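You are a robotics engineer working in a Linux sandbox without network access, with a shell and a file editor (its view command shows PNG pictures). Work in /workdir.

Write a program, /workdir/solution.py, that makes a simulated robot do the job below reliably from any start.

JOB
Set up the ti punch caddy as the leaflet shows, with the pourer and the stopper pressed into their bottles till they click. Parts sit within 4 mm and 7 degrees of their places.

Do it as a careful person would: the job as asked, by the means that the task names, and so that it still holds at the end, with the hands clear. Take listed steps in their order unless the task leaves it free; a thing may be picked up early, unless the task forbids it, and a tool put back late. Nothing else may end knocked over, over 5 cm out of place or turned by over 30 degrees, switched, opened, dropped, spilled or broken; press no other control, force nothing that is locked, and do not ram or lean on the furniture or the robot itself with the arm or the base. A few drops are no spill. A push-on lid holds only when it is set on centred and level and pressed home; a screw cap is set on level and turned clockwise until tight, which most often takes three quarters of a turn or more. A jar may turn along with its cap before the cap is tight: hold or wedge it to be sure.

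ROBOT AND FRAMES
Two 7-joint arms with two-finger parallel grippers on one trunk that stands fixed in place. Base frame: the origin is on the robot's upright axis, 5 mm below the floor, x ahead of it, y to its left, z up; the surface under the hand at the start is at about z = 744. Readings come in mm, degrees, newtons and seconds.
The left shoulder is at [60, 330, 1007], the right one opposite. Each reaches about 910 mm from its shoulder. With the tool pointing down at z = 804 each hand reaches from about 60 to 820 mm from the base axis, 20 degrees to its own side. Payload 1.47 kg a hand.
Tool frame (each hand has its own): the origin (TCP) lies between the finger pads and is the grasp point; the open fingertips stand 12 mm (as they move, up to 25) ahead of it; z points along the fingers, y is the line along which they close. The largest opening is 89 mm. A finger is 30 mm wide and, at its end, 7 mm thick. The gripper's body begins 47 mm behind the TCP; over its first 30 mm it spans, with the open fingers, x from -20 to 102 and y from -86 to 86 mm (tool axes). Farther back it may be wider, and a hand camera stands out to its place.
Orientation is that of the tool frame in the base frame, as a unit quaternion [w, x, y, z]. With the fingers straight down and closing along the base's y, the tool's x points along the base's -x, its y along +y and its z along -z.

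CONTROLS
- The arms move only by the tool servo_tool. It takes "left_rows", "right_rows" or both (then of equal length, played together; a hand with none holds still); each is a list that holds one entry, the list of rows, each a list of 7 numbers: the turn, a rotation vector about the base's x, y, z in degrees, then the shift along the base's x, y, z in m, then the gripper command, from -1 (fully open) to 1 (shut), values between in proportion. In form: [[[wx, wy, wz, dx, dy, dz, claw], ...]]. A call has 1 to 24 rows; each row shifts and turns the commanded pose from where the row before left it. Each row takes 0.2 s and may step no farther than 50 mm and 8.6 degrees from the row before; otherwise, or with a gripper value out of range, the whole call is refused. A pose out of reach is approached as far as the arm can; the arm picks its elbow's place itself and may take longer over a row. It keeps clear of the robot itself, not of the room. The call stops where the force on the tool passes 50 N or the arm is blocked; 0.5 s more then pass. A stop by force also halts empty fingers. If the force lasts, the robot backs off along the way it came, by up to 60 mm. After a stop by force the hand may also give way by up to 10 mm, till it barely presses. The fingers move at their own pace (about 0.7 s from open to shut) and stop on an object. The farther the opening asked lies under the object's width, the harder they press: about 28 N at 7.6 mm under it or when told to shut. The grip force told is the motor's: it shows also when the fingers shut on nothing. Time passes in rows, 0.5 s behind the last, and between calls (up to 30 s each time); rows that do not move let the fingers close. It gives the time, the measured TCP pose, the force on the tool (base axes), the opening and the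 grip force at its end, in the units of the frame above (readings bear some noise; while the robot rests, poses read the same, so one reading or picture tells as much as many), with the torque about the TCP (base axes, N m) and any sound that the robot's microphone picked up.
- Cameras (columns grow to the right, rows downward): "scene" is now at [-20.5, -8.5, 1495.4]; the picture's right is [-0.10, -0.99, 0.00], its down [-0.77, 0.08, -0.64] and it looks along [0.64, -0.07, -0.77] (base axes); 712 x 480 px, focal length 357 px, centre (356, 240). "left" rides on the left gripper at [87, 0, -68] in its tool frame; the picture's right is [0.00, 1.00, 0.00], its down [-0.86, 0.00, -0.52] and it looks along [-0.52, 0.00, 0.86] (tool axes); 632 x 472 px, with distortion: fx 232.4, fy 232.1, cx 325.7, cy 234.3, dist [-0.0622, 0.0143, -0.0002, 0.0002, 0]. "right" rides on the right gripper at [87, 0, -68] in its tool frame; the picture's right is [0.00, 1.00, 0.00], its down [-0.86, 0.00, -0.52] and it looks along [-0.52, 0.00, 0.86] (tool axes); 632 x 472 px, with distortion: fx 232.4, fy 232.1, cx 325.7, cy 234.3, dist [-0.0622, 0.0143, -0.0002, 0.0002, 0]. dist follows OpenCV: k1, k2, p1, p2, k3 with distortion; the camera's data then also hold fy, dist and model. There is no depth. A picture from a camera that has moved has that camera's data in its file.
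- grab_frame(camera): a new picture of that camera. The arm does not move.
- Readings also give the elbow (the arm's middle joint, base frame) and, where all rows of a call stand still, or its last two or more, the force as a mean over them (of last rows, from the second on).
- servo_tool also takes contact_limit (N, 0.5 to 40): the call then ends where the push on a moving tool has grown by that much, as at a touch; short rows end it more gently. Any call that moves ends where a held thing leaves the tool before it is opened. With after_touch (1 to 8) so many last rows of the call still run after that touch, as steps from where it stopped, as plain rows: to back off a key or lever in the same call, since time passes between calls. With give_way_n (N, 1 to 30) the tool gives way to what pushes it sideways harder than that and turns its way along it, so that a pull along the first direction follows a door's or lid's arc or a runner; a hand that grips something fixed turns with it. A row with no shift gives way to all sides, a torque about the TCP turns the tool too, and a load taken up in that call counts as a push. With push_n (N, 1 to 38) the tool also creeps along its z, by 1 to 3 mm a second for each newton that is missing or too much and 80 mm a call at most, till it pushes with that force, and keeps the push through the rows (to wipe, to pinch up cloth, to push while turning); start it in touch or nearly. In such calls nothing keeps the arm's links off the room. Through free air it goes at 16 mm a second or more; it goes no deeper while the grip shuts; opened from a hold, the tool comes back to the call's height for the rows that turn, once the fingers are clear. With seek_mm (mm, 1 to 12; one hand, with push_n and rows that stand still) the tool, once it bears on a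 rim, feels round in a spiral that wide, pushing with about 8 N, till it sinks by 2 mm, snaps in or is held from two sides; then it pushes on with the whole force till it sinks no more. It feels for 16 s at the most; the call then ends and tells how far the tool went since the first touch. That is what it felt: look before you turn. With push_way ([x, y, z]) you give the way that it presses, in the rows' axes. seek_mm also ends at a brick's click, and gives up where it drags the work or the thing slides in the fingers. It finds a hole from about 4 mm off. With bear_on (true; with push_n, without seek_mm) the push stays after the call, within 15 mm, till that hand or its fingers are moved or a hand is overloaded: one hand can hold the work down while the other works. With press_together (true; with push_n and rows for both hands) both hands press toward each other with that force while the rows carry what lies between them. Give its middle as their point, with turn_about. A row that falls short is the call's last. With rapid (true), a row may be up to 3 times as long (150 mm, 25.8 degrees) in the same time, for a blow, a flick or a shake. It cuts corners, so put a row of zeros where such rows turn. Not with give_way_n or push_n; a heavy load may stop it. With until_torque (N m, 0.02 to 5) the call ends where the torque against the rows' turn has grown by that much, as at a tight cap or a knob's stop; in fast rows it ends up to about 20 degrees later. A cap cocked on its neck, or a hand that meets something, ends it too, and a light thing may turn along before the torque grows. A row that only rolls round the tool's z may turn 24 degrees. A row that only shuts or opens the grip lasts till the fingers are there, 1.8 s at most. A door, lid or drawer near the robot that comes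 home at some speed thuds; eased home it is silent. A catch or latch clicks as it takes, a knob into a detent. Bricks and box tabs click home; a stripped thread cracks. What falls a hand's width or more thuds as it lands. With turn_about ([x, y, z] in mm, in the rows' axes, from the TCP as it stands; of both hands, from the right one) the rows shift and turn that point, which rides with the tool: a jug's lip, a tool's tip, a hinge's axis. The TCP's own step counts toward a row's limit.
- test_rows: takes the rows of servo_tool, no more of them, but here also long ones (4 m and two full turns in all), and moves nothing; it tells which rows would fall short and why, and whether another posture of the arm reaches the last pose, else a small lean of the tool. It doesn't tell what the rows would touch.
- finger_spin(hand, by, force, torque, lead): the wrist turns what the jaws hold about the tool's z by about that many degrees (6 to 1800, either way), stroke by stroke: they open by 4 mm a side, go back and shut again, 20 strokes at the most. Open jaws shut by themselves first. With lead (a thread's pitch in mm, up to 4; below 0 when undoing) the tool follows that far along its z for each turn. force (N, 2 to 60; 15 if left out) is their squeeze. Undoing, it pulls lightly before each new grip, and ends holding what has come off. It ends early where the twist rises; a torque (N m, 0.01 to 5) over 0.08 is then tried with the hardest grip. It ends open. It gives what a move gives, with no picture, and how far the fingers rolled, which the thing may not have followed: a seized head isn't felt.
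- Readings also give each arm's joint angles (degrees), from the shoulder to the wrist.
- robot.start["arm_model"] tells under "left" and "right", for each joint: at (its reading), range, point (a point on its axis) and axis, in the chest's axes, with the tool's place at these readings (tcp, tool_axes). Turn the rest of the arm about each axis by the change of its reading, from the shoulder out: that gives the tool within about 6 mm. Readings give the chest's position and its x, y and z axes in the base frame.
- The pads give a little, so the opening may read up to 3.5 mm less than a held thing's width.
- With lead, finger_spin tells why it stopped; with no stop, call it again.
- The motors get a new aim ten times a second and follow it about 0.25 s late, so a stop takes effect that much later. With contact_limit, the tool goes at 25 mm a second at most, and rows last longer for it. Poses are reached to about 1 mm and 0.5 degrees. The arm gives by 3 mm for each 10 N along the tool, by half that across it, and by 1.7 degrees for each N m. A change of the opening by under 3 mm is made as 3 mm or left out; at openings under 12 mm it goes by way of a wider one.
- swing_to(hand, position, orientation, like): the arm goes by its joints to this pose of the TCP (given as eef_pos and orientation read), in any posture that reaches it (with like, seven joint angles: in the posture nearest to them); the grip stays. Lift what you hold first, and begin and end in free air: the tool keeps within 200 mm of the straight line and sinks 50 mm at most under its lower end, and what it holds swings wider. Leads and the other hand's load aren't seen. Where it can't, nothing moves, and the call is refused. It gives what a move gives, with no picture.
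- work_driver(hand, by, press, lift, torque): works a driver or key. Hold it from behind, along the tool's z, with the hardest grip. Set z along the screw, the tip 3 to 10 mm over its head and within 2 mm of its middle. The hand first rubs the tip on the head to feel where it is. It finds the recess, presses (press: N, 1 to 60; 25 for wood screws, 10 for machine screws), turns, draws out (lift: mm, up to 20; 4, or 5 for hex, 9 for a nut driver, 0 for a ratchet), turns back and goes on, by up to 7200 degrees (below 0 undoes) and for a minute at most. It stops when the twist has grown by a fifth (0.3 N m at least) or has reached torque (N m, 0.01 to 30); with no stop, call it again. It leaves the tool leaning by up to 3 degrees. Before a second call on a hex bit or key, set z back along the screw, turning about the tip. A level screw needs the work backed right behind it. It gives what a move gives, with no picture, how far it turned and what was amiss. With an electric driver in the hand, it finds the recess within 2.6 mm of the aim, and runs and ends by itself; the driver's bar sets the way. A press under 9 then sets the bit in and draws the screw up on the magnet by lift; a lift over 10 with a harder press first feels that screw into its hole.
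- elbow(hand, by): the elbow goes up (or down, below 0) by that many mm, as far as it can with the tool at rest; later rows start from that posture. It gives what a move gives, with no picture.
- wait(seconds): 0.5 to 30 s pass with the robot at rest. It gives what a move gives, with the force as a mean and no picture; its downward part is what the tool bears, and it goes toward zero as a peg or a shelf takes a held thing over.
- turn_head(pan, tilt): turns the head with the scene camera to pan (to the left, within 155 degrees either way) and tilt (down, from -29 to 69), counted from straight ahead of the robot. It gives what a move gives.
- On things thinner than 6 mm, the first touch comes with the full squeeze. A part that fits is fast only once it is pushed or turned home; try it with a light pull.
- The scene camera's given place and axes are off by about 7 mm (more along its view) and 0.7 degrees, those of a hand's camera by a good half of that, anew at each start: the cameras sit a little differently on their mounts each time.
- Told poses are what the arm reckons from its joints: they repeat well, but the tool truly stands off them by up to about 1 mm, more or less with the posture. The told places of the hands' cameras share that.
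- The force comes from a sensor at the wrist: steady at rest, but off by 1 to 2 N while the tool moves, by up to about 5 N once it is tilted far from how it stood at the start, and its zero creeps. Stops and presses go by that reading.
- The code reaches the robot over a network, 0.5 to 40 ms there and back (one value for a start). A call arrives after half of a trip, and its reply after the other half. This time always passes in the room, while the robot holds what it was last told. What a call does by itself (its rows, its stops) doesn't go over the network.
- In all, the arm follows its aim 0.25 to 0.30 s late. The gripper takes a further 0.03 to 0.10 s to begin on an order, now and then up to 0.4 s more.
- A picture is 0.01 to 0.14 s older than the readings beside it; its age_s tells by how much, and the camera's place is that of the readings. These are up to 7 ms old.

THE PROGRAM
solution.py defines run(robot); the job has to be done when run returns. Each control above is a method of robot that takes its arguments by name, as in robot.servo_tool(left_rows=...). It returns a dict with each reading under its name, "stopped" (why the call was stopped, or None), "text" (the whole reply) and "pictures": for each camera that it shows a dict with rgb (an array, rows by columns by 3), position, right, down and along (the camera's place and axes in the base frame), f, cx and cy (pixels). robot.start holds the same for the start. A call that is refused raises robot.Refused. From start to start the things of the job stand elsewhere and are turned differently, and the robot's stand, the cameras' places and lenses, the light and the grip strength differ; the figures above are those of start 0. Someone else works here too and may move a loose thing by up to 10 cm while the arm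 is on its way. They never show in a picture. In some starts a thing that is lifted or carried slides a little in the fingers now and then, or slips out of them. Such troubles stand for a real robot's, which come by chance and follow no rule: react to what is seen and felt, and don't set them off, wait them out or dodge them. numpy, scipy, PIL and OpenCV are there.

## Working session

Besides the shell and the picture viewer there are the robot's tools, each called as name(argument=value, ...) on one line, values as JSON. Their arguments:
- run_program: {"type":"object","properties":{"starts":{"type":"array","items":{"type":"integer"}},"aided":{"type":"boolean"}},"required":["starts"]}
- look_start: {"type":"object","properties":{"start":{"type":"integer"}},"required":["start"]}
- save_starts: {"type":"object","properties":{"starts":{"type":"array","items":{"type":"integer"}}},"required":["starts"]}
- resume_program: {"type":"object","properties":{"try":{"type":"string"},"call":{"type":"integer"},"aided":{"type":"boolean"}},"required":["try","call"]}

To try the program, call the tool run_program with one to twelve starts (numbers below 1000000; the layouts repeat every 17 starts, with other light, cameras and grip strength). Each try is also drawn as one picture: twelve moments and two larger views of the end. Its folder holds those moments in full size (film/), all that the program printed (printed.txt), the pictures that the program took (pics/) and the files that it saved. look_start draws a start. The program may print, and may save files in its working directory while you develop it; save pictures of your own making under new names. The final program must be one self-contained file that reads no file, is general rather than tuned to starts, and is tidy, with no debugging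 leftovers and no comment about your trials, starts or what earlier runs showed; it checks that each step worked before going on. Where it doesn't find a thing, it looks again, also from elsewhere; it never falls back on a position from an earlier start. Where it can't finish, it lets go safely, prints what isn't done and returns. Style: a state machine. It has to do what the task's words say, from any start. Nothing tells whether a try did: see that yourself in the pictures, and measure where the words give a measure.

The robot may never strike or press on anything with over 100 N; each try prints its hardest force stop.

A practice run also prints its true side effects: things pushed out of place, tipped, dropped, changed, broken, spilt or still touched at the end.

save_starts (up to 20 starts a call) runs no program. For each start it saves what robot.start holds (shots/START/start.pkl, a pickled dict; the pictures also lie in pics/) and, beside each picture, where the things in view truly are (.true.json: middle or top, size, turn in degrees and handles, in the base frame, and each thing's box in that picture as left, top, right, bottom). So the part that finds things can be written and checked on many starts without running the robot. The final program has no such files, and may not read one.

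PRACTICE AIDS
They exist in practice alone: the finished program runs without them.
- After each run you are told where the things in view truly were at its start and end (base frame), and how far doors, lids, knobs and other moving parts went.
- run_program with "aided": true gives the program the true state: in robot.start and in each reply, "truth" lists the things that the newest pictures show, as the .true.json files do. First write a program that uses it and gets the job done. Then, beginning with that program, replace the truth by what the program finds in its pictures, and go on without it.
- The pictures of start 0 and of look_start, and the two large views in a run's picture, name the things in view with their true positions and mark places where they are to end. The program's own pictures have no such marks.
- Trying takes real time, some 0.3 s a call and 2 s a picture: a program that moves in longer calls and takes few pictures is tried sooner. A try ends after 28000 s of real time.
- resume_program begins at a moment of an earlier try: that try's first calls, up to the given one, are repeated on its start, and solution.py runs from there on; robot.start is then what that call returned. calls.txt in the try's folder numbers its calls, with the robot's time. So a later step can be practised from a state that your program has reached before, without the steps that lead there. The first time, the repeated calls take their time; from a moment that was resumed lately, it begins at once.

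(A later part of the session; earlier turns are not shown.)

run_program(starts=[102,103,104,105,106,108,110,111,115,116], aided=true)

```text
start 102: the program ran to its end; ended at 1001 s after 722 calls; force stops 0; side effects: none; picture: runs/033_start102/film.png
truly, at the start (base frame, mm): punch caddy middle [635.0, 257.0, 768.0], turned -82.0 degrees; small rum bottle middle [726.0, 35.0, 834.0], turned 84.0 degrees; small syrup bottle middle [743.0, -349.0, 811.0], turned 85.0 degrees; serving lime middle [459.0, -286.0, 761.0], turned 174.0 degrees; small punch glass middle [426.0, 87.0, 784.0], turned -135.0 degrees; forked swizzle stick middle [633.0, -396.0, 757.0], turned 77.0 degrees; rum pourer middle [632.0, -189.0, 761.0], turned 176.0 degrees; syrup stopper middle [787.0, -282.0, 761.0], turned -145.0 degrees
truly, at the end (base frame, mm): punch caddy middle [634.0, 257.0, 768.0], turned -82.0 degrees; small rum bottle middle [618.0, 378.0, 848.0], turned -83.0 degrees; small syrup bottle middle [627.0, 304.0, 829.0], turned -82.0 degrees; serving lime middle [638.0, 236.0, 794.0], turned 67.0 degrees; small punch glass middle [646.0, 168.0, 808.0], turned -119.0 degrees; forked swizzle stick middle [656.0, 113.0, 854.0], turned 64.0 degrees; rum pourer middle [618.0, 379.0, 955.0], turned -82.0 degrees; syrup stopper middle [627.0, 304.0, 891.0], turned 95.0 degrees
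carry: the pourer cannot be set down with this grip
press: the pourer has given way to the side
The caddy is set up.
time 1001 calls 722 pics 110 cpu 139

start 103: the program ran to its end; ended at 71 s after 58 calls; force stops 0; side effects: none; picture: runs/033_start103/film.png
truly, at the start (base frame, mm): punch caddy middle [575.0, 292.0, 766.0], turned -80.0 degrees; small rum bottle middle [909.0, 249.0, 832.0], turned -60.0 degrees; small syrup bottle middle [409.0, 534.0, 810.0], turned 49.0 degrees; serving lime middle [769.0, 552.0, 759.0], turned -174.0 degrees; small punch glass middle [917.0, 353.0, 782.0], turned -176.0 degrees; forked swizzle stick middle [606.0, 541.0, 756.0], turned 168.0 degrees; rum pourer middle [829.0, 106.0, 759.0], turned 48.0 degrees; syrup stopper middle [690.0, 317.0, 759.0], turned 58.0 degrees; leaflet middle [404.0, 237.0, 880.0], turned 97.0 degrees; drying block middle [797.0, 389.0, 762.0], turned 98.0 degrees
truly, at the end (base frame, mm): punch caddy middle [575.0, 292.0, 766.0], turned -80.0 degrees; small rum bottle middle [909.0, 249.0, 832.0], turned -60.0 degrees; small syrup bottle middle [409.0, 534.0, 810.0], turned 49.0 degrees; serving lime middle [769.0, 552.0, 759.0], turned -174.0 degrees; small punch glass middle [917.0, 353.0, 782.0], turned -176.0 degrees; forked swizzle stick middle [606.0, 541.0, 756.0], turned 168.0 degrees; rum pourer middle [829.0, 106.0, 759.0], turned 48.0 degrees; syrup stopper middle [690.0, 317.0, 759.0], turned 58.0 degrees; leaflet middle [404.0, 237.0, 880.0], turned 97.0 degrees
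Not found: syrup.
Not done: the rum is not set; the pourer is not set; the syrup is not set; the stopper is not set; the lime is not set; the glass is not set; the stick is not set.
time 71 calls 58 pics 18 cpu 37

start 104: the program ran to its end; ended at 509 s after 377 calls; force stops 0; side effects: none; picture: runs/033_start104/film.png
truly, at the start (base frame, mm): punch caddy middle [754.0, 233.0, 749.0], turned -107.0 degrees; small rum bottle middle [716.0, 467.0, 815.0], turned -29.0 degrees; small syrup bottle middle [782.0, -97.0, 793.0], turned -103.0 degrees; serving lime middle [674.0, -85.0, 742.0], turned 31.0 degrees; small punch glass middle [586.0, 500.0, 765.0], turned -148.0 degrees; forked swizzle stick middle [567.0, 55.0, 739.0], turned -39.0 degrees; rum pourer middle [630.0, 60.0, 743.0], turned -58.0 degrees; syrup stopper middle [519.0, 64.0, 742.0], turned -88.0 degrees; drying block middle [588.0, 210.0, 745.0], turned -80.0 degrees
truly, at the end (base frame, mm): punch caddy middle [754.0, 233.0, 749.0], turned -107.0 degrees; small rum bottle middle [789.0, 349.0, 829.0], turned -107.0 degrees; small syrup bottle middle [768.0, 280.0, 811.0], turned -104.0 degrees; serving lime middle [747.0, 214.0, 775.0], turned -156.0 degrees; small punch glass middle [726.0, 147.0, 789.0], turned 173.0 degrees; forked swizzle stick middle [713.0, 93.0, 835.0], turned -35.0 degrees; rum pourer middle [789.0, 350.0, 936.0], turned -107.0 degrees; syrup stopper middle [768.0, 280.0, 873.0], turned 164.0 degrees; drying block middle [588.0, 210.0, 745.0], turned -80.0 degrees
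The caddy is set up.
time 509 calls 377 pics 65 cpu 59

start 105: the program ran to its end; ended at 678 s after 501 calls; force stops 0; side effects: none; picture: runs/033_start105/film.png
truly, at the start (base frame, mm): punch caddy middle [675.0, 57.0, 757.0], turned -94.0 degrees; small rum bottle middle [705.0, 321.0, 823.0], turned 154.0 degrees; small syrup bottle middle [509.0, -133.0, 801.0], turned -99.0 degrees; serving lime middle [614.0, -255.0, 751.0], turned 93.0 degrees; small punch glass middle [522.0, 252.0, 774.0], turned 145.0 degrees; forked swizzle stick middle [407.0, 151.0, 748.0], turned 11.0 degrees; rum pourer middle [755.0, -120.0, 751.0], turned 40.0 degrees; syrup stopper middle [587.0, -61.0, 750.0], turned 77.0 degrees; drying block middle [543.0, 70.0, 753.0], turned -87.0 degrees
truly, at the end (base frame, mm): punch caddy middle [675.0, 57.0, 757.0], turned -94.0 degrees; small rum bottle middle [684.0, 179.0, 837.0], turned -93.0 degrees; small syrup bottle middle [678.0, 104.0, 819.0], turned -92.0 degrees; serving lime middle [674.0, 36.0, 784.0], turned 14.0 degrees; small punch glass middle [668.0, -32.0, 798.0], turned 128.0 degrees; forked swizzle stick middle [663.0, -87.0, 843.0], turned 122.0 degrees; rum pourer middle [684.0, 180.0, 944.0], turned -94.0 degrees; syrup stopper middle [678.0, 104.0, 881.0], turned -170.0 degrees
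The caddy is set up.
time 678 calls 501 pics 82 cpu 120

start 106: the program ran to its end; ended at 839 s after 611 calls; force stops 0; side effects: none; picture: runs/033_start106/film.png
truly, at the start (base frame, mm): punch caddy middle [737.0, 133.0, 749.0], turned -81.0 degrees; small rum bottle middle [479.0, 209.0, 815.0], turned 113.0 degrees; small syrup bottle middle [846.0, -127.0, 792.0], turned -90.0 degrees; serving lime middle [571.0, -98.0, 742.0], turned -67.0 degrees; small punch glass middle [547.0, 367.0, 765.0], turned -75.0 degrees; forked swizzle stick middle [445.0, 57.0, 739.0], turned -93.0 degrees; rum pourer middle [632.0, 239.0, 742.0], turned -158.0 degrees; syrup stopper middle [747.0, -162.0, 742.0], turned -127.0 degrees; drying block middle [548.0, 62.0, 745.0], turned -87.0 degrees
truly, at the end (base frame, mm): punch caddy middle [737.0, 133.0, 749.0], turned -81.0 degrees; small rum bottle middle [719.0, 253.0, 829.0], turned -82.0 degrees; small syrup bottle middle [730.0, 180.0, 810.0], turned -82.0 degrees; serving lime middle [740.0, 112.0, 775.0], turned -95.0 degrees; small punch glass middle [750.0, 44.0, 789.0], turned -98.0 degrees; forked swizzle stick middle [761.0, -9.0, 835.0], turned -10.0 degrees; rum pourer middle [719.0, 254.0, 936.0], turned -79.0 degrees; syrup stopper middle [730.0, 180.0, 873.0], turned 174.0 degrees
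carry: the pourer cannot be set down with this grip
Not done: the syrup may be turned or lean in its seat.
time 839 calls 611 pics 102 cpu 107

start 108: the program ran to its end; ended at 657 s after 460 calls; force stops 0; side effects: none; picture: runs/033_start108/film.png
truly, at the start (base frame, mm): punch caddy middle [637.0, 8.0, 754.0], turned -90.0 degrees; small rum bottle middle [770.0, 56.0, 820.0], turned -57.0 degrees; small syrup bottle middle [641.0, -301.0, 797.0], turned -129.0 degrees; serving lime middle [719.0, -318.0, 747.0], turned -92.0 degrees; small punch glass middle [756.0, 297.0, 770.0], turned 176.0 degrees; forked swizzle stick middle [756.0, -170.0, 744.0], turned -70.0 degrees; rum pourer middle [454.0, -74.0, 747.0], turned -123.0 degrees; syrup stopper middle [471.0, -178.0, 747.0], turned 143.0 degrees; drying block middle [543.0, 0.0, 750.0], turned -89.0 degrees
truly, at the end (base frame, mm): punch caddy middle [637.0, 9.0, 754.0], turned -90.0 degrees; small rum bottle middle [638.0, 130.0, 834.0], turned -91.0 degrees; small syrup bottle middle [638.0, 56.0, 815.0], turned -88.0 degrees; serving lime middle [638.0, -11.0, 780.0], turned 115.0 degrees; small punch glass middle [638.0, -81.0, 794.0], turned 146.0 degrees; forked swizzle stick middle [637.0, -137.0, 840.0], turned 54.0 degrees; rum pourer middle [638.0, 131.0, 941.0], turned -93.0 degrees; syrup stopper middle [638.0, 56.0, 878.0], turned -158.0 degrees
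The caddy is set up.
time 657 calls 460 pics 75 cpu 84

start 110: the program ran to its end; ended at 606 s after 423 calls; force stops 0; side effects: none; picture: runs/033_start110/film.png
truly, at the start (base frame, mm): punch caddy middle [740.0, 158.0, 748.0], turned 99.0 degrees; small rum bottle middle [754.0, 383.0, 814.0], turned -139.0 degrees; small syrup bottle middle [506.0, -53.0, 792.0], turned -169.0 degrees; serving lime middle [494.0, -225.0, 742.0], turned -70.0 degrees; small punch glass middle [546.0, 346.0, 765.0], turned 78.0 degrees; forked swizzle stick middle [607.0, -100.0, 738.0], turned 68.0 degrees; rum pourer middle [702.0, -162.0, 742.0], turned 93.0 degrees; syrup stopper middle [656.0, -108.0, 741.0], turned 160.0 degrees; drying block middle [535.0, 116.0, 744.0], turned -87.0 degrees
truly, at the end (base frame, mm): punch caddy middle [743.0, 159.0, 748.0], turned 98.0 degrees; small rum bottle middle [760.0, 38.0, 828.0], turned 99.0 degrees; small syrup bottle middle [750.0, 112.0, 810.0], turned 100.0 degrees; serving lime middle [740.0, 178.0, 775.0], turned -14.0 degrees; small punch glass middle [729.0, 248.0, 789.0], turned 66.0 degrees; forked swizzle stick middle [724.0, 304.0, 834.0], turned 29.0 degrees; rum pourer middle [760.0, 37.0, 935.0], turned 100.0 degrees; syrup stopper middle [750.0, 112.0, 872.0], turned -164.0 degrees
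The caddy is set up.
time 606 calls 423 pics 71 cpu 72

start 111: the program ran to its end; ended at 574 s after 447 calls; force stops 0; side effects: none; picture: runs/033_start111/film.png
truly, at the start (base frame, mm): punch caddy middle [759.0, -175.0, 753.0], turned -97.0 degrees; small rum bottle middle [533.0, 149.0, 819.0], turned -156.0 degrees; small syrup bottle middle [606.0, -260.0, 797.0], turned -64.0 degrees; serving lime middle [739.0, -434.0, 746.0], turned -150.0 degrees; small punch glass middle [732.0, 83.0, 769.0], turned -179.0 degrees; forked swizzle stick middle [495.0, -77.0, 743.0], turned 100.0 degrees; rum pourer middle [676.0, 151.0, 746.0], turned 105.0 degrees; syrup stopper middle [613.0, 132.0, 746.0], turned 78.0 degrees; drying block middle [582.0, -81.0, 749.0], turned -90.0 degrees
truly, at the end (base frame, mm): punch caddy middle [759.0, -175.0, 753.0], turned -97.0 degrees; small rum bottle middle [774.0, -54.0, 833.0], turned -97.0 degrees; small syrup bottle middle [765.0, -127.0, 815.0], turned -95.0 degrees; serving lime middle [757.0, -195.0, 779.0], turned -77.0 degrees; small punch glass middle [746.0, -264.0, 793.0], turned 163.0 degrees; forked swizzle stick middle [742.0, -320.0, 839.0], turned -26.0 degrees; rum pourer middle [774.0, -53.0, 940.0], turned -94.0 degrees; syrup stopper middle [765.0, -127.0, 877.0], turned 165.0 degrees
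The caddy is set up.
time 574 calls 447 pics 73 cpu 64

start 115: the program ran to its end; ended at 571 s after 452 calls; force stops 0; side effects: none; picture: runs/033_start115/film.png
truly, at the start (base frame, mm): punch caddy middle [730.0, 247.0, 759.0], turned -94.0 degrees; small rum bottle middle [551.0, 321.0, 825.0], turned 110.0 degrees; small syrup bottle middle [580.0, -84.0, 802.0], turned 4.0 degrees; serving lime middle [612.0, -17.0, 752.0], turned -85.0 degrees; small punch glass middle [572.0, 112.0, 775.0], turned -42.0 degrees; forked swizzle stick middle [734.0, -11.0, 748.0], turned -151.0 degrees; rum pourer middle [604.0, 216.0, 752.0], turned -71.0 degrees; syrup stopper middle [675.0, -148.0, 752.0], turned -117.0 degrees
truly, at the end (base frame, mm): punch caddy middle [730.0, 247.0, 759.0], turned -94.0 degrees; small rum bottle middle [739.0, 368.0, 839.0], turned -95.0 degrees; small syrup bottle middle [733.0, 295.0, 820.0], turned -94.0 degrees; serving lime middle [730.0, 226.0, 785.0], turned 152.0 degrees; small punch glass middle [723.0, 158.0, 799.0], turned -34.0 degrees; forked swizzle stick middle [721.0, 101.0, 844.0], turned -21.0 degrees; rum pourer middle [739.0, 369.0, 945.0], turned -94.0 degrees; syrup stopper middle [733.0, 295.0, 882.0], turned 150.0 degrees
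The caddy is set up.
time 571 calls 452 pics 70 cpu 65

start 116: the program ran to its end; ended at 928 s after 723 calls; force stops 0; side effects: none; picture: runs/033_start116/film.png
truly, at the start (base frame, mm): punch caddy middle [709.0, -40.0, 753.0], turned -96.0 degrees; small rum bottle middle [816.0, -119.0, 819.0], turned 109.0 degrees; small syrup bottle middle [588.0, -250.0, 797.0], turned 175.0 degrees; serving lime middle [650.0, -431.0, 747.0], turned 10.0 degrees; small punch glass middle [555.0, 170.0, 770.0], turned -70.0 degrees; forked swizzle stick middle [635.0, -314.0, 743.0], turned -28.0 degrees; rum pourer middle [756.0, 235.0, 747.0], turned 44.0 degrees; syrup stopper middle [521.0, 9.0, 746.0], turned 17.0 degrees; drying block middle [567.0, 8.0, 749.0], turned -116.0 degrees
truly, at the end (base frame, mm): punch caddy middle [709.0, -40.0, 753.0], turned -96.0 degrees; small rum bottle middle [723.0, 81.0, 833.0], turned -96.0 degrees; small syrup bottle middle [714.0, 8.0, 815.0], turned -96.0 degrees; serving lime middle [709.0, -61.0, 780.0], turned -9.0 degrees; small punch glass middle [699.0, -129.0, 794.0], turned -88.0 degrees; forked swizzle stick middle [696.0, -182.0, 839.0], turned 48.0 degrees; rum pourer middle [723.0, 82.0, 940.0], turned -96.0 degrees; syrup stopper middle [714.0, 8.0, 877.0], turned 162.0 degrees
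lift: the lime has shifted in the grip
lift: the lime has left the grip
The caddy is set up.
time 928 calls 723 pics 110 cpu 115
```

```bash
cd /workdir && ls && wc -l src/* && cat src/80_job*
```

```text
L
T
build.sh
dev
pics
runs
shots
solution.py
src
start0
   93 src/10_base.py
   81 src/20_kin.py
  188 src/30_shapes.py
  186 src/35_things.py
  171 src/40_view.py
  359 src/50_scene.py
  375 src/60_plan.py
  181 src/70_arm.py
  326 src/80_job.py
 1960 total
# ----------------------------------------------------------------- the job

LOOKOUTS = ([(660, 430, 10, 40), (730, 130, -17, 45), (470, 120, -28, 35)],
            [(560, 520, 20, 30), (760, 280, 0, 50), (620, 40, -25, 35), (380, 200, -15, 15)])
MOST_TROUBLES = 16
MOST_PUSH = 44      # N
MOST_LAG = 27       # mm by which a pressing tool may stay behind its aim and not count as blocked


def probing_pattern():
    """Offsets at which to feel for a seat: a little across the pads (x), and farther along them (y)."""
    spots = [(1.8 * i, 2.1 * (j + i % 2 / 2), 0) for i in range(-2, 3) for j in range(-5, 6)]
    return sorted((s for s in spots if np.hypot(2.6 * s[0], s[1]) < 11), key=lambda s: np.hypot(1.5 * s[0], s[1]))


class State(Enum):
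    RISE = auto()
    SURVEY = auto()
    CHOOSE = auto()
    PLAN = auto()
    REACH = auto()
    GRASP = auto()
    ADJUST = auto()
    LIFT = auto()
    CARRY = auto()
    LAY = auto()
    INSERT = auto()
    RELEASE = auto()
    INSPECT = auto()
    PRESS = auto()
    RECOVER = auto()
    FINISH = auto()
    DONE = auto()


class Job:
    """The state machine. Each state is the method of its name, and returns the next state."""

    def __init__(self, robot):
        self.robot, self.scene, self.state = robot, Scene(), State.RISE
        self.arms = [Arm(robot, hand, self.scene) for hand in HANDS]
        self.arms[0].other, self.arms[1].other = self.arms[::-1]
        self.arm, self.name, self.transfer = self.arms[0], None, None
        self.way_back = None            # the posture over the spot from which the held part came
        self.calibrated = False
        self.placed, self.pressed = {}, {}      # by part, any doubt that is left about that step
        self.spurned = []               # tool poses at which a grasp has failed
        self.visits, self.failures = Counter(), Counter()

    def run(self):
        while self.state is not State.DONE and self.failures.total() < MOST_TROUBLES + 4:
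            self.visits[self.state, self.name] += 1
            try:
                self.state = getattr(self, self.state.name.lower())()
            except (Trouble, self.robot.Refused) as trouble:
                print(f"{self.state.name.lower()}: {trouble}")
                self.failures[self.state, self.name] += 1
                self.state = State.RECOVER
        lacking = [doubt for done in (self.placed, self.pressed) for doubt in done.values() if doubt]
        lacking += [f"the {name} is not set" for name in self.undone]
        print(f"Not done: {'; '.join(lacking)}." if lacking else "The caddy is set up.")

    @property
    def undone(self):
        return [name for name, part in PARTS.items()
                if name not in self.placed or (part.cap and name not in self.pressed)]

    @property
    def failed(self):
        """How often the present state has gone wrong for the present part."""
        return self.failures[self.state, self.name]

    @property
    def thing(self):
        return self.scene.things[self.transfer.name]

    def use(self, arm):
        arm.other.park()
        self.arm = arm

    def accept(self, done, doubt=None):
        """Ticks off the present part among those placed or those pressed."""
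        done[self.name] = doubt
        return State.CHOOSE

    def rise(self):
        """Takes both hands up and out to the sides, the outer one first."""
        for arm in sorted(self.arms, key=lambda arm: -arm.side * arm.pose[1, 3]):
            high = shift(z=HIGH - arm.pose[2, 3]) @ arm.pose
            arm.move(high, shift(y=arm.side * PARK[1] - high[1, 3]) @ high, pace=35)
        for arm in self.arms:
            arm.assume(arm.parked)
        return State.SURVEY

    def survey(self):
        """Looks over the table, from more places if something is missing."""
        scene, views = self.scene, []
        for lookouts in LOOKOUTS:
            for arm in (self.arm, self.arm.other):
                self.use(arm)
                for lookout in (*lookouts, PARK):
                    arm.travel(arm.lookout(*lookout))
                    arm.jaws(OPEN)
                    views.append(arm.look())
            self.calibrated = self.calibrated or scene.orient(views)
            missing = [name for name in KINDS if not (self.calibrated and scene.account_for(name, views))]
            for name in PARTS:
                if name in missing or not scene.seated(name):
                    self.placed.pop(name, None)
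                if not scene.seated(name):
                    self.pressed.pop(name, None)
            lost = [name for name in missing if not scene.seated(name)]
            if not lost:
                return State.CHOOSE
        print(f"Not found: {', '.join(lost)}.")
        return State.FINISH

    def choose(self):
        """Turns to the leaflet's next step; after the last, has everything looked over once more."""
        if not self.undone:
            reviewed, self.name = self.name is None or self.visits[State.SURVEY, None] > 1, None
            return State.FINISH if reviewed else State.SURVEY
        self.name = self.undone[0]
        if self.name in self.placed:
            return State.PRESS
        return State.INSPECT if self.scene.seated(self.name) else State.PLAN

    def plan(self):
        name, seated = self.name, self.scene.seated(self.name)
        spent = self.visits[State.PLAN, name] > (40 if seated else 25) or self.visits[State.ADJUST, name] > 6
        transfer = None if spent else plan(self.scene, self.arms, name, self.spurned)
        if transfer:
            self.transfer = transfer
            return State.REACH
        if seated:
            return self.accept(self.placed, f"the {name} may be turned or lean in its seat")
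        if self.failed < 2:
            raise Trouble(f"no way found to set the {name}")
        return State.FINISH

    def reach(self):
        """Brings the hand before the part and sees whether that is still as planned."""
        transfer, planned = self.transfer, self.thing.pose
        self.use(transfer.arm)
        self.arm.travel(transfer.posture, transfer.width + 2 * PLAY)
        view = self.arm.look()
        self.scene.watch(view, transfer.name)
        if not self.scene.locate(transfer.name, [view]):
            raise Trouble(f"the {transfer.name} is no longer there")
        change = difference(planned @ transfer.grasp, self.thing.pose @ transfer.grasp)
        return State.GRASP if np.abs(change).max() < 8 else State.PLAN

    def grasp(self):
        arm, transfer = self.arm, self.transfer
        take, space = self.thing.pose @ transfer.grasp, Space(self.scene, arm, [transfer.name])
        arm.jaws(space.opening(take, transfer.width))
        self.spurned.append(take)
        if not (arm.move(backed(take, 35)) and arm.move(take, pace=4, contact_limit=4)):
            arm.move(backed(take))
            raise Trouble(f"the fingers met something on the way to the {transfer.name}")
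        arm.grip(transfer.width, PARTS[transfer.name].soft)
        if not arm.gripping or abs(arm.width - transfer.width) > min(3 + transfer.width / 6, 9):
            self.let_go()
            raise Trouble(f"the fingers missed the {transfer.name}")
        self.spurned.pop()
        if self.scene.seated(transfer.name):
            return State.ADJUST
        along_pads = difference(np.eye(4), inv(arm.pose) @ take) * (1, 0, 1, 0, 1, 0)
        self.thing.pose = arm.pose @ nudged(np.eye(4), along_pads) @ inv(transfer.grasp)
        return State.LIFT

    def check_grip(self):
        if not self.arm.gripping:
            raise Trouble(f"the {self.transfer.name} has left the grip")

    def bring(self, *poses, **options):
        """Moves the held part straight through the poses; false if something stopped it."""
        grasp = inv(self.thing.pose) @ self.arm.pose
        arrived = self.arm.move(*(pose @ grasp for pose in poses), **options)
        self.thing.pose = self.arm.pose @ inv(grasp)
        self.check_grip()
        return arrived

    def look_in_hand(self):
        """Measures how the part lies in the fingers."""
        name, view = self.transfer.name, self.arm.look()
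        self.check_grip()
        if not self.scene.track_held(name, view):
            raise Trouble(f"the {name} has shifted in the grip")
        self.scene.watch(view, name)
        return view

    def let_go(self):
        arm = self.arm
        space = Space(self.scene, arm, [self.transfer.name])
        arm.jaws(space.opening(arm.pose, max(self.transfer.width, arm.width)))
        arm.move(backed(arm.pose, 15), pace=8)
        arm.move(backed(arm.pose, STANDOFF - 15))
        self.way_back = None

    def adjust(self):
        """Turns and straightens a seated part where it stands."""
        poses = righting(PARTS[self.name], self.thing.pose, self.transfer.target)
        self.bring(*(shift(z=1.5) @ pose for pose in poses), poses[-1])
        return State.RELEASE

    def lift(self):
        if not self.bring(self.scene.hover(self.transfer.name, self.thing.pose), pace=8):
            raise Trouble(f"the {self.transfer.name} does not come free")
        self.way_back = self.arm.joints
        self.look_in_hand()
        return State.CARRY

    def carry(self):
        """Takes the part over its target; turned from it, if it has rolled too far in the fingers."""
        arm, name, transfer = self.arm, self.transfer.name, self.transfer
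        grasp, space = inv(self.thing.pose) @ arm.pose, Space(self.scene, arm, [name])
        for angle in sorted(range(-45, 46, 5), key=abs):
            target = spun(transfer.target, angle)
            way = [self.scene.hover(name, target) @ grasp, target @ grasp, backed(target @ grasp)]
            posture = space.posture(way, arm.joints)
            if (posture is not None and space.hand_room(way[0], transfer.width) > 0
                    and all(space.hand_room(T, transfer.width + PLAY) > -3 for T in way)):
                transfer.target = target
                arm.travel(posture, held=name)
                return State.INSERT if self.scene.seated(name, target) else State.LAY
        raise Trouble(f"the {name} cannot be set down with this grip")

    def lay(self):
        self.look_in_hand()
        self.bring(shift(z=6) @ self.transfer.target, pace=6)
        self.bring(shift(z=-2) @ self.transfer.target, pace=2.5, contact_limit=3)
        return State.RELEASE

    def insert(self):
        """Lines the part up over its seat and lowers it, feeling around till it goes in."""
        scene, name = self.scene, self.transfer.name
        part = PARTS[name]
        scene.track(part.base, [self.look_in_hand()], UNMOVED)
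        moved = (scene.seat(name) - self.transfer.target)[:3, 3]
        target = self.transfer.target = shift(*moved) @ self.transfer.target
        if np.linalg.norm(moved) > 8:
            return State.CARRY
        for x, y, _ in apply(turn("z", heading(self.arm.pose[:, 1])), probing_pattern()):
            above, home = (shift(x, y, z) @ target for z in (part.depth + 6, 2.5 if part.cap else -2.5))
            self.bring(above, pace=6)
            for limit in (3, 4):
                self.bring(home, pace=2.5, contact_limit=limit)
                if self.thing.pose[2, 3] - target[2, 3] < part.entered:
                    if part.shallow:
                        self.arm.feel_home()
                    return State.RELEASE
            self.bring(above, pace=6)
        raise Trouble(f"the {name} does not go in")

    def release(self):
        name = self.transfer.name
        self.let_go()
        self.scene.settle(name, self.scene.seated(name, self.transfer.target))
        if self.scene.seated(name):
            return State.INSPECT
        if not self.scene.locate(name, [self.arm.look()]):
            raise Trouble(f"the {name} did not stay where it was laid")
        return State.PLAN

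    def inspect(self):
        """Measures a seated part from several sides."""
        name, scene = self.name, self.scene
        if self.failed > 1:
            return self.accept(self.placed, f"the {name} could not be measured in its seat")
        views = [self.arm.look()]
        while len(views) <= SIGHTS[name][-1] or not scene.measure(name, views):
            if len(views) > 4:
                raise Trouble(f"the {name} does not show in its seat")
            arm, posture = viewpoint(scene, self.arms, self.arm, name, views)
            self.use(arm)
            arm.travel(posture)
            views.append(arm.look())
        if not scene.seated(name) or abs(scene.misturn(name)) > GOOD_TURN or scene.leans(name):
            return State.PLAN
        return self.accept(self.placed)

    def press(self):
        """Presses a plug down with the fingertips till it clicks."""
        name, scene = self.name, self.scene
        if self.failed > 2:
            return self.accept(self.pressed, f"the {name} was not heard to click")
        arm, posture, touch, opening = pressing(scene, self.arms, name)
        self.use(arm)
        arm.travel(posture, opening)
        before = scene.things[name].pose
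        scene.track(name, [arm.look()], UNMOVED)
        touch = shift(*(scene.things[name].pose - before)[:3, 3]) @ touch
        arm.move(backed(touch, 50), shift(z=4) @ touch, pace=5, contact_limit=6)
        if arm.push_till_click():
            self.accept(self.pressed)
        arm.move(shift(z=6) @ touch, pace=8)
        arm.move(backed(touch, 60))
        if name not in self.pressed:
            raise Trouble(f"the {name} did not click")
        if not scene.track(name, [arm.look()], UNMOVED):
            raise Trouble(f"the {name} has given way to the side")
        return State.CHOOSE

    def recover(self):
        """After a step that went wrong, sets down what the hand holds, if possible where it was."""
        arm, way_back, self.way_back = self.arm, self.way_back, None
        for name in (self.name, "pourer"):      # a survey would not show that these have turned
            self.placed.pop(name, None)
        if arm.gripping:
            if way_back is not None:
                arm.travel(way_back, held=self.transfer.name)
            arm.move(shift(z=self.scene.table - arm.pose[2, 3]) @ arm.pose, pace=3, contact_limit=3)
            self.let_go()
        elif self.transfer and arm.opening < self.transfer.width:
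            clear = shift(z=50) @ arm.pose
            arm.move(clear) or arm.move(clear)      # a slip may still be reported during the first
        return State.SURVEY if self.failures.total() < MOST_TROUBLES else State.FINISH

    def finish(self):
        self.arm.park()
        return State.DONE


def run(robot):
    Job(robot).run()
```

```bash
cd /workdir && cat src/50_scene*
```

```text
# ------------------------------------------------------------------- scene

AREA = ((250, 1200), (-750, 750))                       # where the table may lie
POSE_ERROR = (0.45, 0.45, 0.45, 0.05, 0.05, 0.05)       # of the tool, from one view to another
RANGE_ERROR = 1.5                                       # of a thing's distance, as its size tells it
ON_TABLE = (8, 8, 0, 0, 0, 5)                           # how far a thing may be off its guessed pose
IN_SEAT = (1.2, 1.2, 0.7, 0.2, 0.2, 0)
LEANING = (0.7, 0.7, 0.7, 2, 2, 0)
FIRM = (0.3, 1, 0.3, 0.12, 0.12, 0.12)                  # in the fingers, in the tool's axes
SLID = (3, 1, 3, 1, 6, 1)
SUNK = (0.6, 0.6, 3, 0.2, 0.2, 0.2)
UNMOVED = (0.7, 0.7, 0.3, 0, 0, 0.15)
LEANS = np.vstack([ring(1.3 * k, 0, max(6 * k, 1)) for k in range(5)])
GOOD_TURN, GOOD_LEAN = 3.5, 1.8                         # of a part in its seat
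GOOD_OFFSET = (3.3, 3.3, 2.2)                           # of a part in a shallow recess
UNSEEN = 0.3                                            # what a hidden point counts for


def grid(limits, pitch):
    axes = [np.arange(low, high + pitch / 2, pitch) for low, high in limits]
    return np.stack(np.meshgrid(*axes, indexing="ij"), axis=-1).reshape(-1, len(axes)).astype(float)


def shown(colour, points, looks):
    """The share of the visible points, along the last axis, that show the colour."""
    total, count = 0.0, 0.0
    for view, cover in looks:
        uv = view.project(points)
        seen = view.sees(points, cover, uv)
        total, count = total + dot(sample(view.colour(colour), uv), seen), count + seen.sum(-1)
    lacking = np.maximum(0.3 * len(looks) * points.shape[-2] - count, 0)
    return (total + UNSEEN * lacking) / (count + lacking)


def likeness(probes, poses, looks):
    """How well the pictures show the probes' colours at each pose, from 0 to 1."""
    shares = [shown(colour, points @ poses[:, :3, :3].transpose(0, 2, 1) + poses[:, None, :3, 3], looks)
              for colour, points in probes]
    return np.exp(np.log(np.maximum(shares, 0.01)).mean(0))


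class Scene:
    """What the hands' cameras have found out about the table and the things on it."""

    def __init__(self):
        self.cameras = {hand: Camera() for hand in HANDS}
        self.table = 740.0
        self.outline = None
        self.things = {}

    def others(self, *names):
        return [thing for name, thing in self.things.items() if name not in names]

    def seat(self, name):
        seat = self.things[PARTS[name].base].pose @ PARTS[name].seat
        return spun(seat, heading(self.things["caddy"].pose[:, 0]) - heading(seat[:, 0]))

    def seated(self, name, pose=None):
        """Whether the part stands in its seat, however it is turned."""
        if name not in PARTS or not {name, PARTS[name].base} <= self.things.keys():
            return False
        pose = self.things[name].pose if pose is None else pose
        limits = GOOD_OFFSET if PARTS[name].shallow else 16
        return np.linalg.norm((pose - self.seat(name))[:3, 3] / limits) < 1 and lean(pose) < 15

    def leans(self, name):
        return KINDS[name].tall and lean(self.things[name].pose) > GOOD_LEAN

    def misturn(self, name):
        """By how much a seated part is turned from how it should stand."""
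        angle = heading(self.things[name].pose[:, 0]) - heading(self.things["caddy"].pose[:, 0])
        return wrap(angle, PARTS[name].period) if PARTS[name].period else 0.0

    def put(self, name, pose):
        """Notes a thing's pose; the parts seated in it go along."""
        change = pose @ inv(self.things[name].pose)
        for other, part in PARTS.items():
            if part.base == name and other in self.things and self.seated(other):
                self.put(other, change @ self.things[other].pose)
        self.things[name].pose = pose

    def hover(self, name, pose):
        """The pose above this one at which the part is clear of what it stands in or lies against."""
        rise = PARTS[name].depth if self.seated(name, pose) else 35 * (lean(pose) > 45)
        return shift(z=HOVER + rise) @ pose

    def inset(self, spots):
        """How far inside the table's edge the spots lie."""
        inward = unit(np.roll(self.outline, -1, axis=0) - self.outline)[:, ::-1] * (-1, 1)
        return dot(spots[:, None] - self.outline, inward).min(1)

    def room(self, spots, name):
        """How far the spots lie from all things but the named one, as seen from above."""
        clouds = [apply(thing.pose, thing.kind.shape.cloud)[:, :2] for thing in self.others(name)]
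        return cKDTree(np.vstack(clouds + [np.zeros((1, 2))])).query(spots)[0]

    def ledge(self, spots):
        """The height of the board that lies at each spot; 0 where the table is bare."""
        heights = np.zeros(len(spots))
        for board in (self.things[name] for name in ("caddy", "block") if name in self.things):
            local = (spots - board.pose[:2, 3]) @ board.pose[:2, :2]
            corner = board.kind.shape.cloud.max(0)
            heights[(np.abs(local) < corner[:2]).all(1)] = corner[2]
        return heights

    def find_table(self, views):
        spots = grid(AREA, 10)
        points = np.c_[spots, np.full(len(spots), self.table)][:, None] + ring(4, 0, 3)
        bare = spots[shown("table", points, [(view, view.cover()) for view in views]) > 0.55]
        self.outline = cv2.convexHull(bare.astype(np.float32))[:, 0] if len(bare) > 500 else None
        return self.outline is not None

    def find_mounts(self, views):
        """Places each camera on its hand by where the open fingers appear."""
        for camera in self.cameras.values():
            own = [view for view in views if view.camera is camera]
            view, told = own[0], inv(camera.told)
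            edge = finger_edges(view.width).edges(camera.told[:3, 3])
            points, ahead = apply(told, edge[:, :3]), apply(told, edge[:, :3] + edge[:, 3:])
            normal = 1.5 * unit(view.pixels(ahead) - view.pixels(points))[:, ::-1] * (1, -1)
            shifts = grid(((-14, 14), (-12, 12), (-12, 16)), 1.2) * (1, 1, 1.6)
            uv = view.pixels(points - shifts[:, None])
            image = np.log(np.mean([v.image for v in own], axis=0) + 10)
            contrast = np.linalg.norm(sample(image, uv + normal) - sample(image, uv - normal), axis=-1)
            camera.mount = camera.told @ shift(*shifts[np.minimum(contrast, 1).mean(1).argmax()])

    def calibrate(self, views):
        """Measures the cameras' mounts and the table's height on the fingers and the caddy."""
        caddy, cameras = self.things["caddy"], list(self.cameras.values())

        def mounts(x):
            return {c: nudged(c.mount, step) for c, step in zip(cameras, x.reshape(-1, 6))}

        def place(x):
            mount, pose = mounts(x), nudged(caddy.pose, x[12:18])
            return [inv(nudged(view.tool, error) @ mount[view.camera]) @ pose
                    for view, error in zip(views, x[18:].reshape(-1, 6))
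                    ] + [inv(mount[view.camera]) for view in views]

        tracks = [(view, caddy.kind.shape, view.cover(self.others("caddy"))) for view in views]
        tracks += [(view, finger_edges(view.width), None) for view in views]
        sigma = (3, 3, 3, 0.3, 0.3, 0.3) * 2 + (9, 9, 9, 0, 0, 3) + POSE_ERROR * len(views)
        x, met = fit_edges(tracks, place, sigma, (9, 7, 5, 3, 2, 1.5))
        if met > 0.6:
            for camera, mount in mounts(x).items():
                camera.mount = mount
            caddy.pose = nudged(caddy.pose, x[12:18])
            self.table = caddy.pose[2, 3]
        return met > 0.6

    def orient(self, views):
        """Finds the table and the caddy, and measures the cameras on them."""
        self.find_mounts(views)
        if not self.find_table(views):
            return False
        pose, score = self.search("caddy", views)
        self.things["caddy"] = Thing(KINDS["caddy"], pose)
        return score > 0.4 and self.calibrate(views)

    def search(self, name, views, near=None, raised=False):
        """The pose on the table (if raised, on a board) at which the thing shows best, and how well."""
        kind, best = KINDS[name], (None, 0.0)
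        looks = [(view, view.cover(self.others(name))) for view in views]
        pitch, turning = kind.pitch
        spots = grid(AREA if near is None else [(c - 130, c + 130) for c in near[:2]], pitch)
        free = self.ledge(spots) > 0 if raised else (self.inset(spots) > 20) & (self.room(spots, name) > 9)
        spots = np.c_[spots, np.zeros(len(spots))][free]
        for rest in kind.rests if free.any() else ():
            base = shift(z=self.table) @ kind.resting(rest)

            def poses(places):
                T = turn("z", places[:, 2]) @ base
                T[:, :2, 3] += places[:, :2]
                T[:, 2, 3] += raised and self.ledge(places[:, :2])
                return T.astype(np.float32)

            def fittest(places, probes, count):
                score = likeness(probes, poses(places), looks)
                order = np.argsort(-score)[:count]
                return places[order[score[order] >= 0.4 * score.max()]], score.max()

            places, _ = fittest(spots, kind.probes[:1], 100 * turning)
            tries = np.arange(0, 360, turning)[:, None] * UP
            for scale, count in zip((1, 0.6, 0.4, 0.2, 0.1, 0.05), (30, 30, 10, 3, 1, 1)):
                places, score = fittest((places[:, None] + tries).reshape(-1, 3), kind.probes, count)
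                tries = grid([(-1, 1)] * 3, 1) * (pitch, pitch, turning) * scale
            if score > best[1]:
                best = poses(places)[0].astype(float), score
        return best

    def refine(self, name, pose, views, sigma=ON_TABLE, about=None, roll=0, reaches=(6, 4, 3, 2, 1.5)):
        """Fits a thing's edges; returns its pose and the share of its edges that were met.

        sigma is its freedom in the frame `about`, and roll that around its own axis.
        """
        about = shift(*pose[:3, 3]) if about is None else about
        sights = [np.r_[unit((about - view.pose)[:3, 3]), 0, 0, 0] for view in views]
        errors = np.r_[np.multiply(POSE_ERROR, len(views) > 1), RANGE_ERROR]

        def moved(x):
            return about @ nudged(np.eye(4), x[:6]) @ inv(about) @ pose @ turn("z", x[6])

        def place(x):
            return [inv(nudged(view.pose, error[:6] + error[6] * sight)) @ moved(x)
                    for view, sight, error in zip(views, sights, x[7:].reshape(-1, 7))]

        shape = KINDS[name].look or KINDS[name].shape
        reaches = (20, 12, *reaches) if shape.colour else reaches
        tracks = [(view, shape, cover) for view, cover in self.looks(name, views)]
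        x, met = fit_edges(tracks, place, np.r_[sigma, roll, np.tile(errors, len(views))], reaches)
        return moved(x), met

    def looks(self, name, views):
        return [(view, view.cover(self.others(name))) for view in views]

    def evidence(self, name, pose, views):
        return likeness(KINDS[name].probes, pose[None], self.looks(name, views))[0]

    def find(self, name, views, near=None, least=0.3, rival=0, raised=False):
        """Searches for a thing and notes where it is, unless a rival fit meets more of its edges."""
        pose, score = self.search(name, views, near, raised)
        if score < least:
            return False
        pose, met = self.refine(name, pose, views)
        if met < max(0.45, rival) or score * met < 0.26:
            return False
        self.things.setdefault(name, Thing(KINDS[name], pose))
        self.put(name, pose)
        self.read_label(name, views)
        return True

    def track(self, name, views, sigma, turns=((0, 0, 0),), least=0.5, roll=0):
        """Measures a thing anew close to where it was, trying each of these turns about its own axes."""
        guesses = [self.things[name].pose @ nudged(np.eye(4), np.r_[0, 0, 0, vector]) for vector in turns]
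        fits = [self.refine(name, guess, views, sigma, roll=roll) for guess in guesses]
        pose, met = max(fits, key=lambda fit: fit[1])
        if met > least:
            self.put(name, pose)
        return met > least

    def track_seated(self, name, views):
        """Measures where a part stands in its seat, and whether a tall one leans."""
        if not KINDS[name].tall:
            return self.track(name, views, IN_SEAT)
        return (self.track(name, views, IN_SEAT, least=0.75)
                or self.track(name, views, LEANING, LEANS, least=0.45))

    def track_held(self, name, view):
        """Measures how a part lies in the fingers; false if it does not show there."""
        pose, pads = self.things[name].pose, view.tool @ shift(z=15)
        roll = 3 * (lean(pose) > 45 and bool(PARTS[name].period))
        guesses = [(pose @ turn("z", angle), FIRM, pads, abs(angle) / 300)
                   for angle in ((0, -12, 12, -24, 24, -36, 36) if roll else (0,))]
        guesses += [(shift(z=-drop) @ pose, SUNK, shift(*pads[:3, 3]), 0.14) for drop in range(3, 28, 5)]
        guesses += [(pads @ shift(x, 0, z) @ turn("y", angle) @ inv(pads) @ pose, SLID, pads, 0.3)
                    for x, z, angle in itertools.product((0, -6, 6), (0, -6, 6), (0, -14, 14))]
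        best, merit = pose, 0
        for guess, sigma, about, doubt in guesses:
            if merit < 0.88 - doubt and not (doubt and PARTS[name].soft):
                fitted, met = self.refine(name, guess, [view], sigma, about, roll)
                if met - doubt > merit + 0.02:
                    best, merit = fitted, met - doubt
        if merit > 0.35:
            self.things[name].pose = best
        return merit > 0.35

    def measure(self, name, views):
        """Measures how a part stands and is turned in its seat; false if the views leave that open."""
        if PARTS[name].shallow:
            self.track(PARTS[name].base, views, UNMOVED)
        period, there = PARTS[name].period, self.track_seated(name, views)
        if KINDS[name].label or not period:
            return there and self.read_label(name, views)
        sigma, leans = (LEANING, LEANS[:19]) if KINDS[name].tall else (IN_SEAT, LEANS[:1])
        turns = [tilt + angle * UP for tilt in leans for angle in range(0, period, 12)]
        return self.track(name, views, sigma, turns, least=0.6, roll=10)

    def locate(self, name, views):
        """Measures a part that rests in its seat or on the table, or finds it nearby."""
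        pose = self.things[name].pose
        if self.seated(name):
            return self.track_seated(name, views)
        lying, best, merit = lean(pose) > 45, pose, 0
        for (rank, rest), angle in itertools.product(enumerate(KINDS[name].rests_like(pose)), {0, -3 * lying, 3 * lying}):
            fitted, met = self.refine(name, self.rested(name, rest, angle), views, (3, 3, 0.3, 0, 0, 5 * lying))
            if met - 0.08 * rank > merit:
                best, merit = fitted, met - 0.08 * rank
        middle = apply(pose, KINDS[name].shape.cloud).mean(0)
        if merit < 0.75 and self.find(name, views, middle, least=0.6, rival=merit + 0.15):
            return True
        there = merit > 0.55 or (merit > 0.38 and merit * self.evidence(name, best, views) > 0.2)
        if there:
            self.put(name, best)
        return there

    def account_for(self, name, views):
        """Finds a thing where it was last, or else on the table, in its seat or on a board."""
        if name not in self.things:
            return self.find(name, views)
        if self.seated(name):
            return self.track_seated(name, views) or self.find(name, views, least=0.5)
        if self.locate(name, views) or self.find(name, views):
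            return True
        return name in PARTS and (self.find_seated(name, views) or self.find(name, views, raised=True))

    def find_seated(self, name, views):
        """Whether a part has fallen into its seat."""
        pose, met = self.refine(name, self.seat(name), views, (4, 4, 2, 1, 1, 0))
        if met > 0.55:
            self.things[name].pose = pose
        return met > 0.55

    def settle(self, name, inserted):
        """Lets a released part sink into its seat or onto the table."""
        thing = self.things[name]
        if inserted:
            seat = self.seat(name)
            thing.pose = spun(seat, heading(thing.pose[:, 0]) - heading(seat[:, 0]))
        else:
            thing.pose = self.rested(name, thing.kind.rests_like(thing.pose)[0])

    def rested(self, name, rest, angle=0):
        """A thing's pose if it comes to rest in that way on what is under it, turned by the angle."""
        T = self.things[name].pose @ inv(rest)
        height = self.table + (name in PARTS) * self.ledge(T[None, :2, 3])[0]
        return shift(*T[:2, 3], height) @ turn("z", heading(T[:, 0]) + angle) @ KINDS[name].resting(rest)

    def watch(self, view, handled):
        """Follows loose things, other than the handled one, that the view shows to have been moved."""
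        for name, thing in self.things.items():
            if name == handled or self.seated(name):
                continue
            points = apply(thing.pose, thing.kind.shape.cloud)
            if view.sees(points, view.cover(self.others(name))).mean() > 0.7:
                met = self.refine(name, thing.pose, [view])[1] if self.evidence(name, thing.pose, [view]) < 0.35 else 1
                if met < 0.55:
                    self.find(name, [view], points.mean(0), least=0.6, rival=met + 0.2)

    def read_label(self, name, views):
        """Turns a standing bottle so that its label is where it shows; true if sure enough to act on."""
        thing, score = self.things[name], np.zeros(360)
        if not thing.kind.label or lean(thing.pose) > 15:
            return True
        radius, weights = thing.kind.label
        for view, cover in self.looks(name, views):
            pose, _ = self.refine(name, thing.pose, [view], IN_SEAT, reaches=(3, 2, 1.5))
            toward = unit(apply(inv(pose), view.pose[:3, 3]) - ring(radius, 50, 360)) * (1, 1, 0)
            facing = np.clip(2 * dot(unit(toward), ring(1, 0, 360)) - 0.9, 0, 1) * np.linalg.norm(toward, axis=1)
            points = apply(pose, np.stack([ring(radius, z, 360) for z in weights]))
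            tones = sample(np.dstack(view.tones), view.project(points))
            signal = np.einsum("zat,zt->a", tones, list(weights.values())) - LABEL_LEVEL
            vote = np.clip(signal, -1, 1) * facing * view.sees(points, cover).all(0)
            score += sum(np.roll(vote, 90 + k) for k in range(-LABEL_ARC, LABEL_ARC + 1))
        best = np.argmax(score - 0.02 * np.abs(wrap(np.arange(360))))
        thing.pose = thing.pose @ turn("z", best)
        rivals = np.abs(wrap(np.arange(360) - best)) > max(9, abs(self.misturn(name)) / 2)
        return score[best] - score[rivals].max() > 2.5
```

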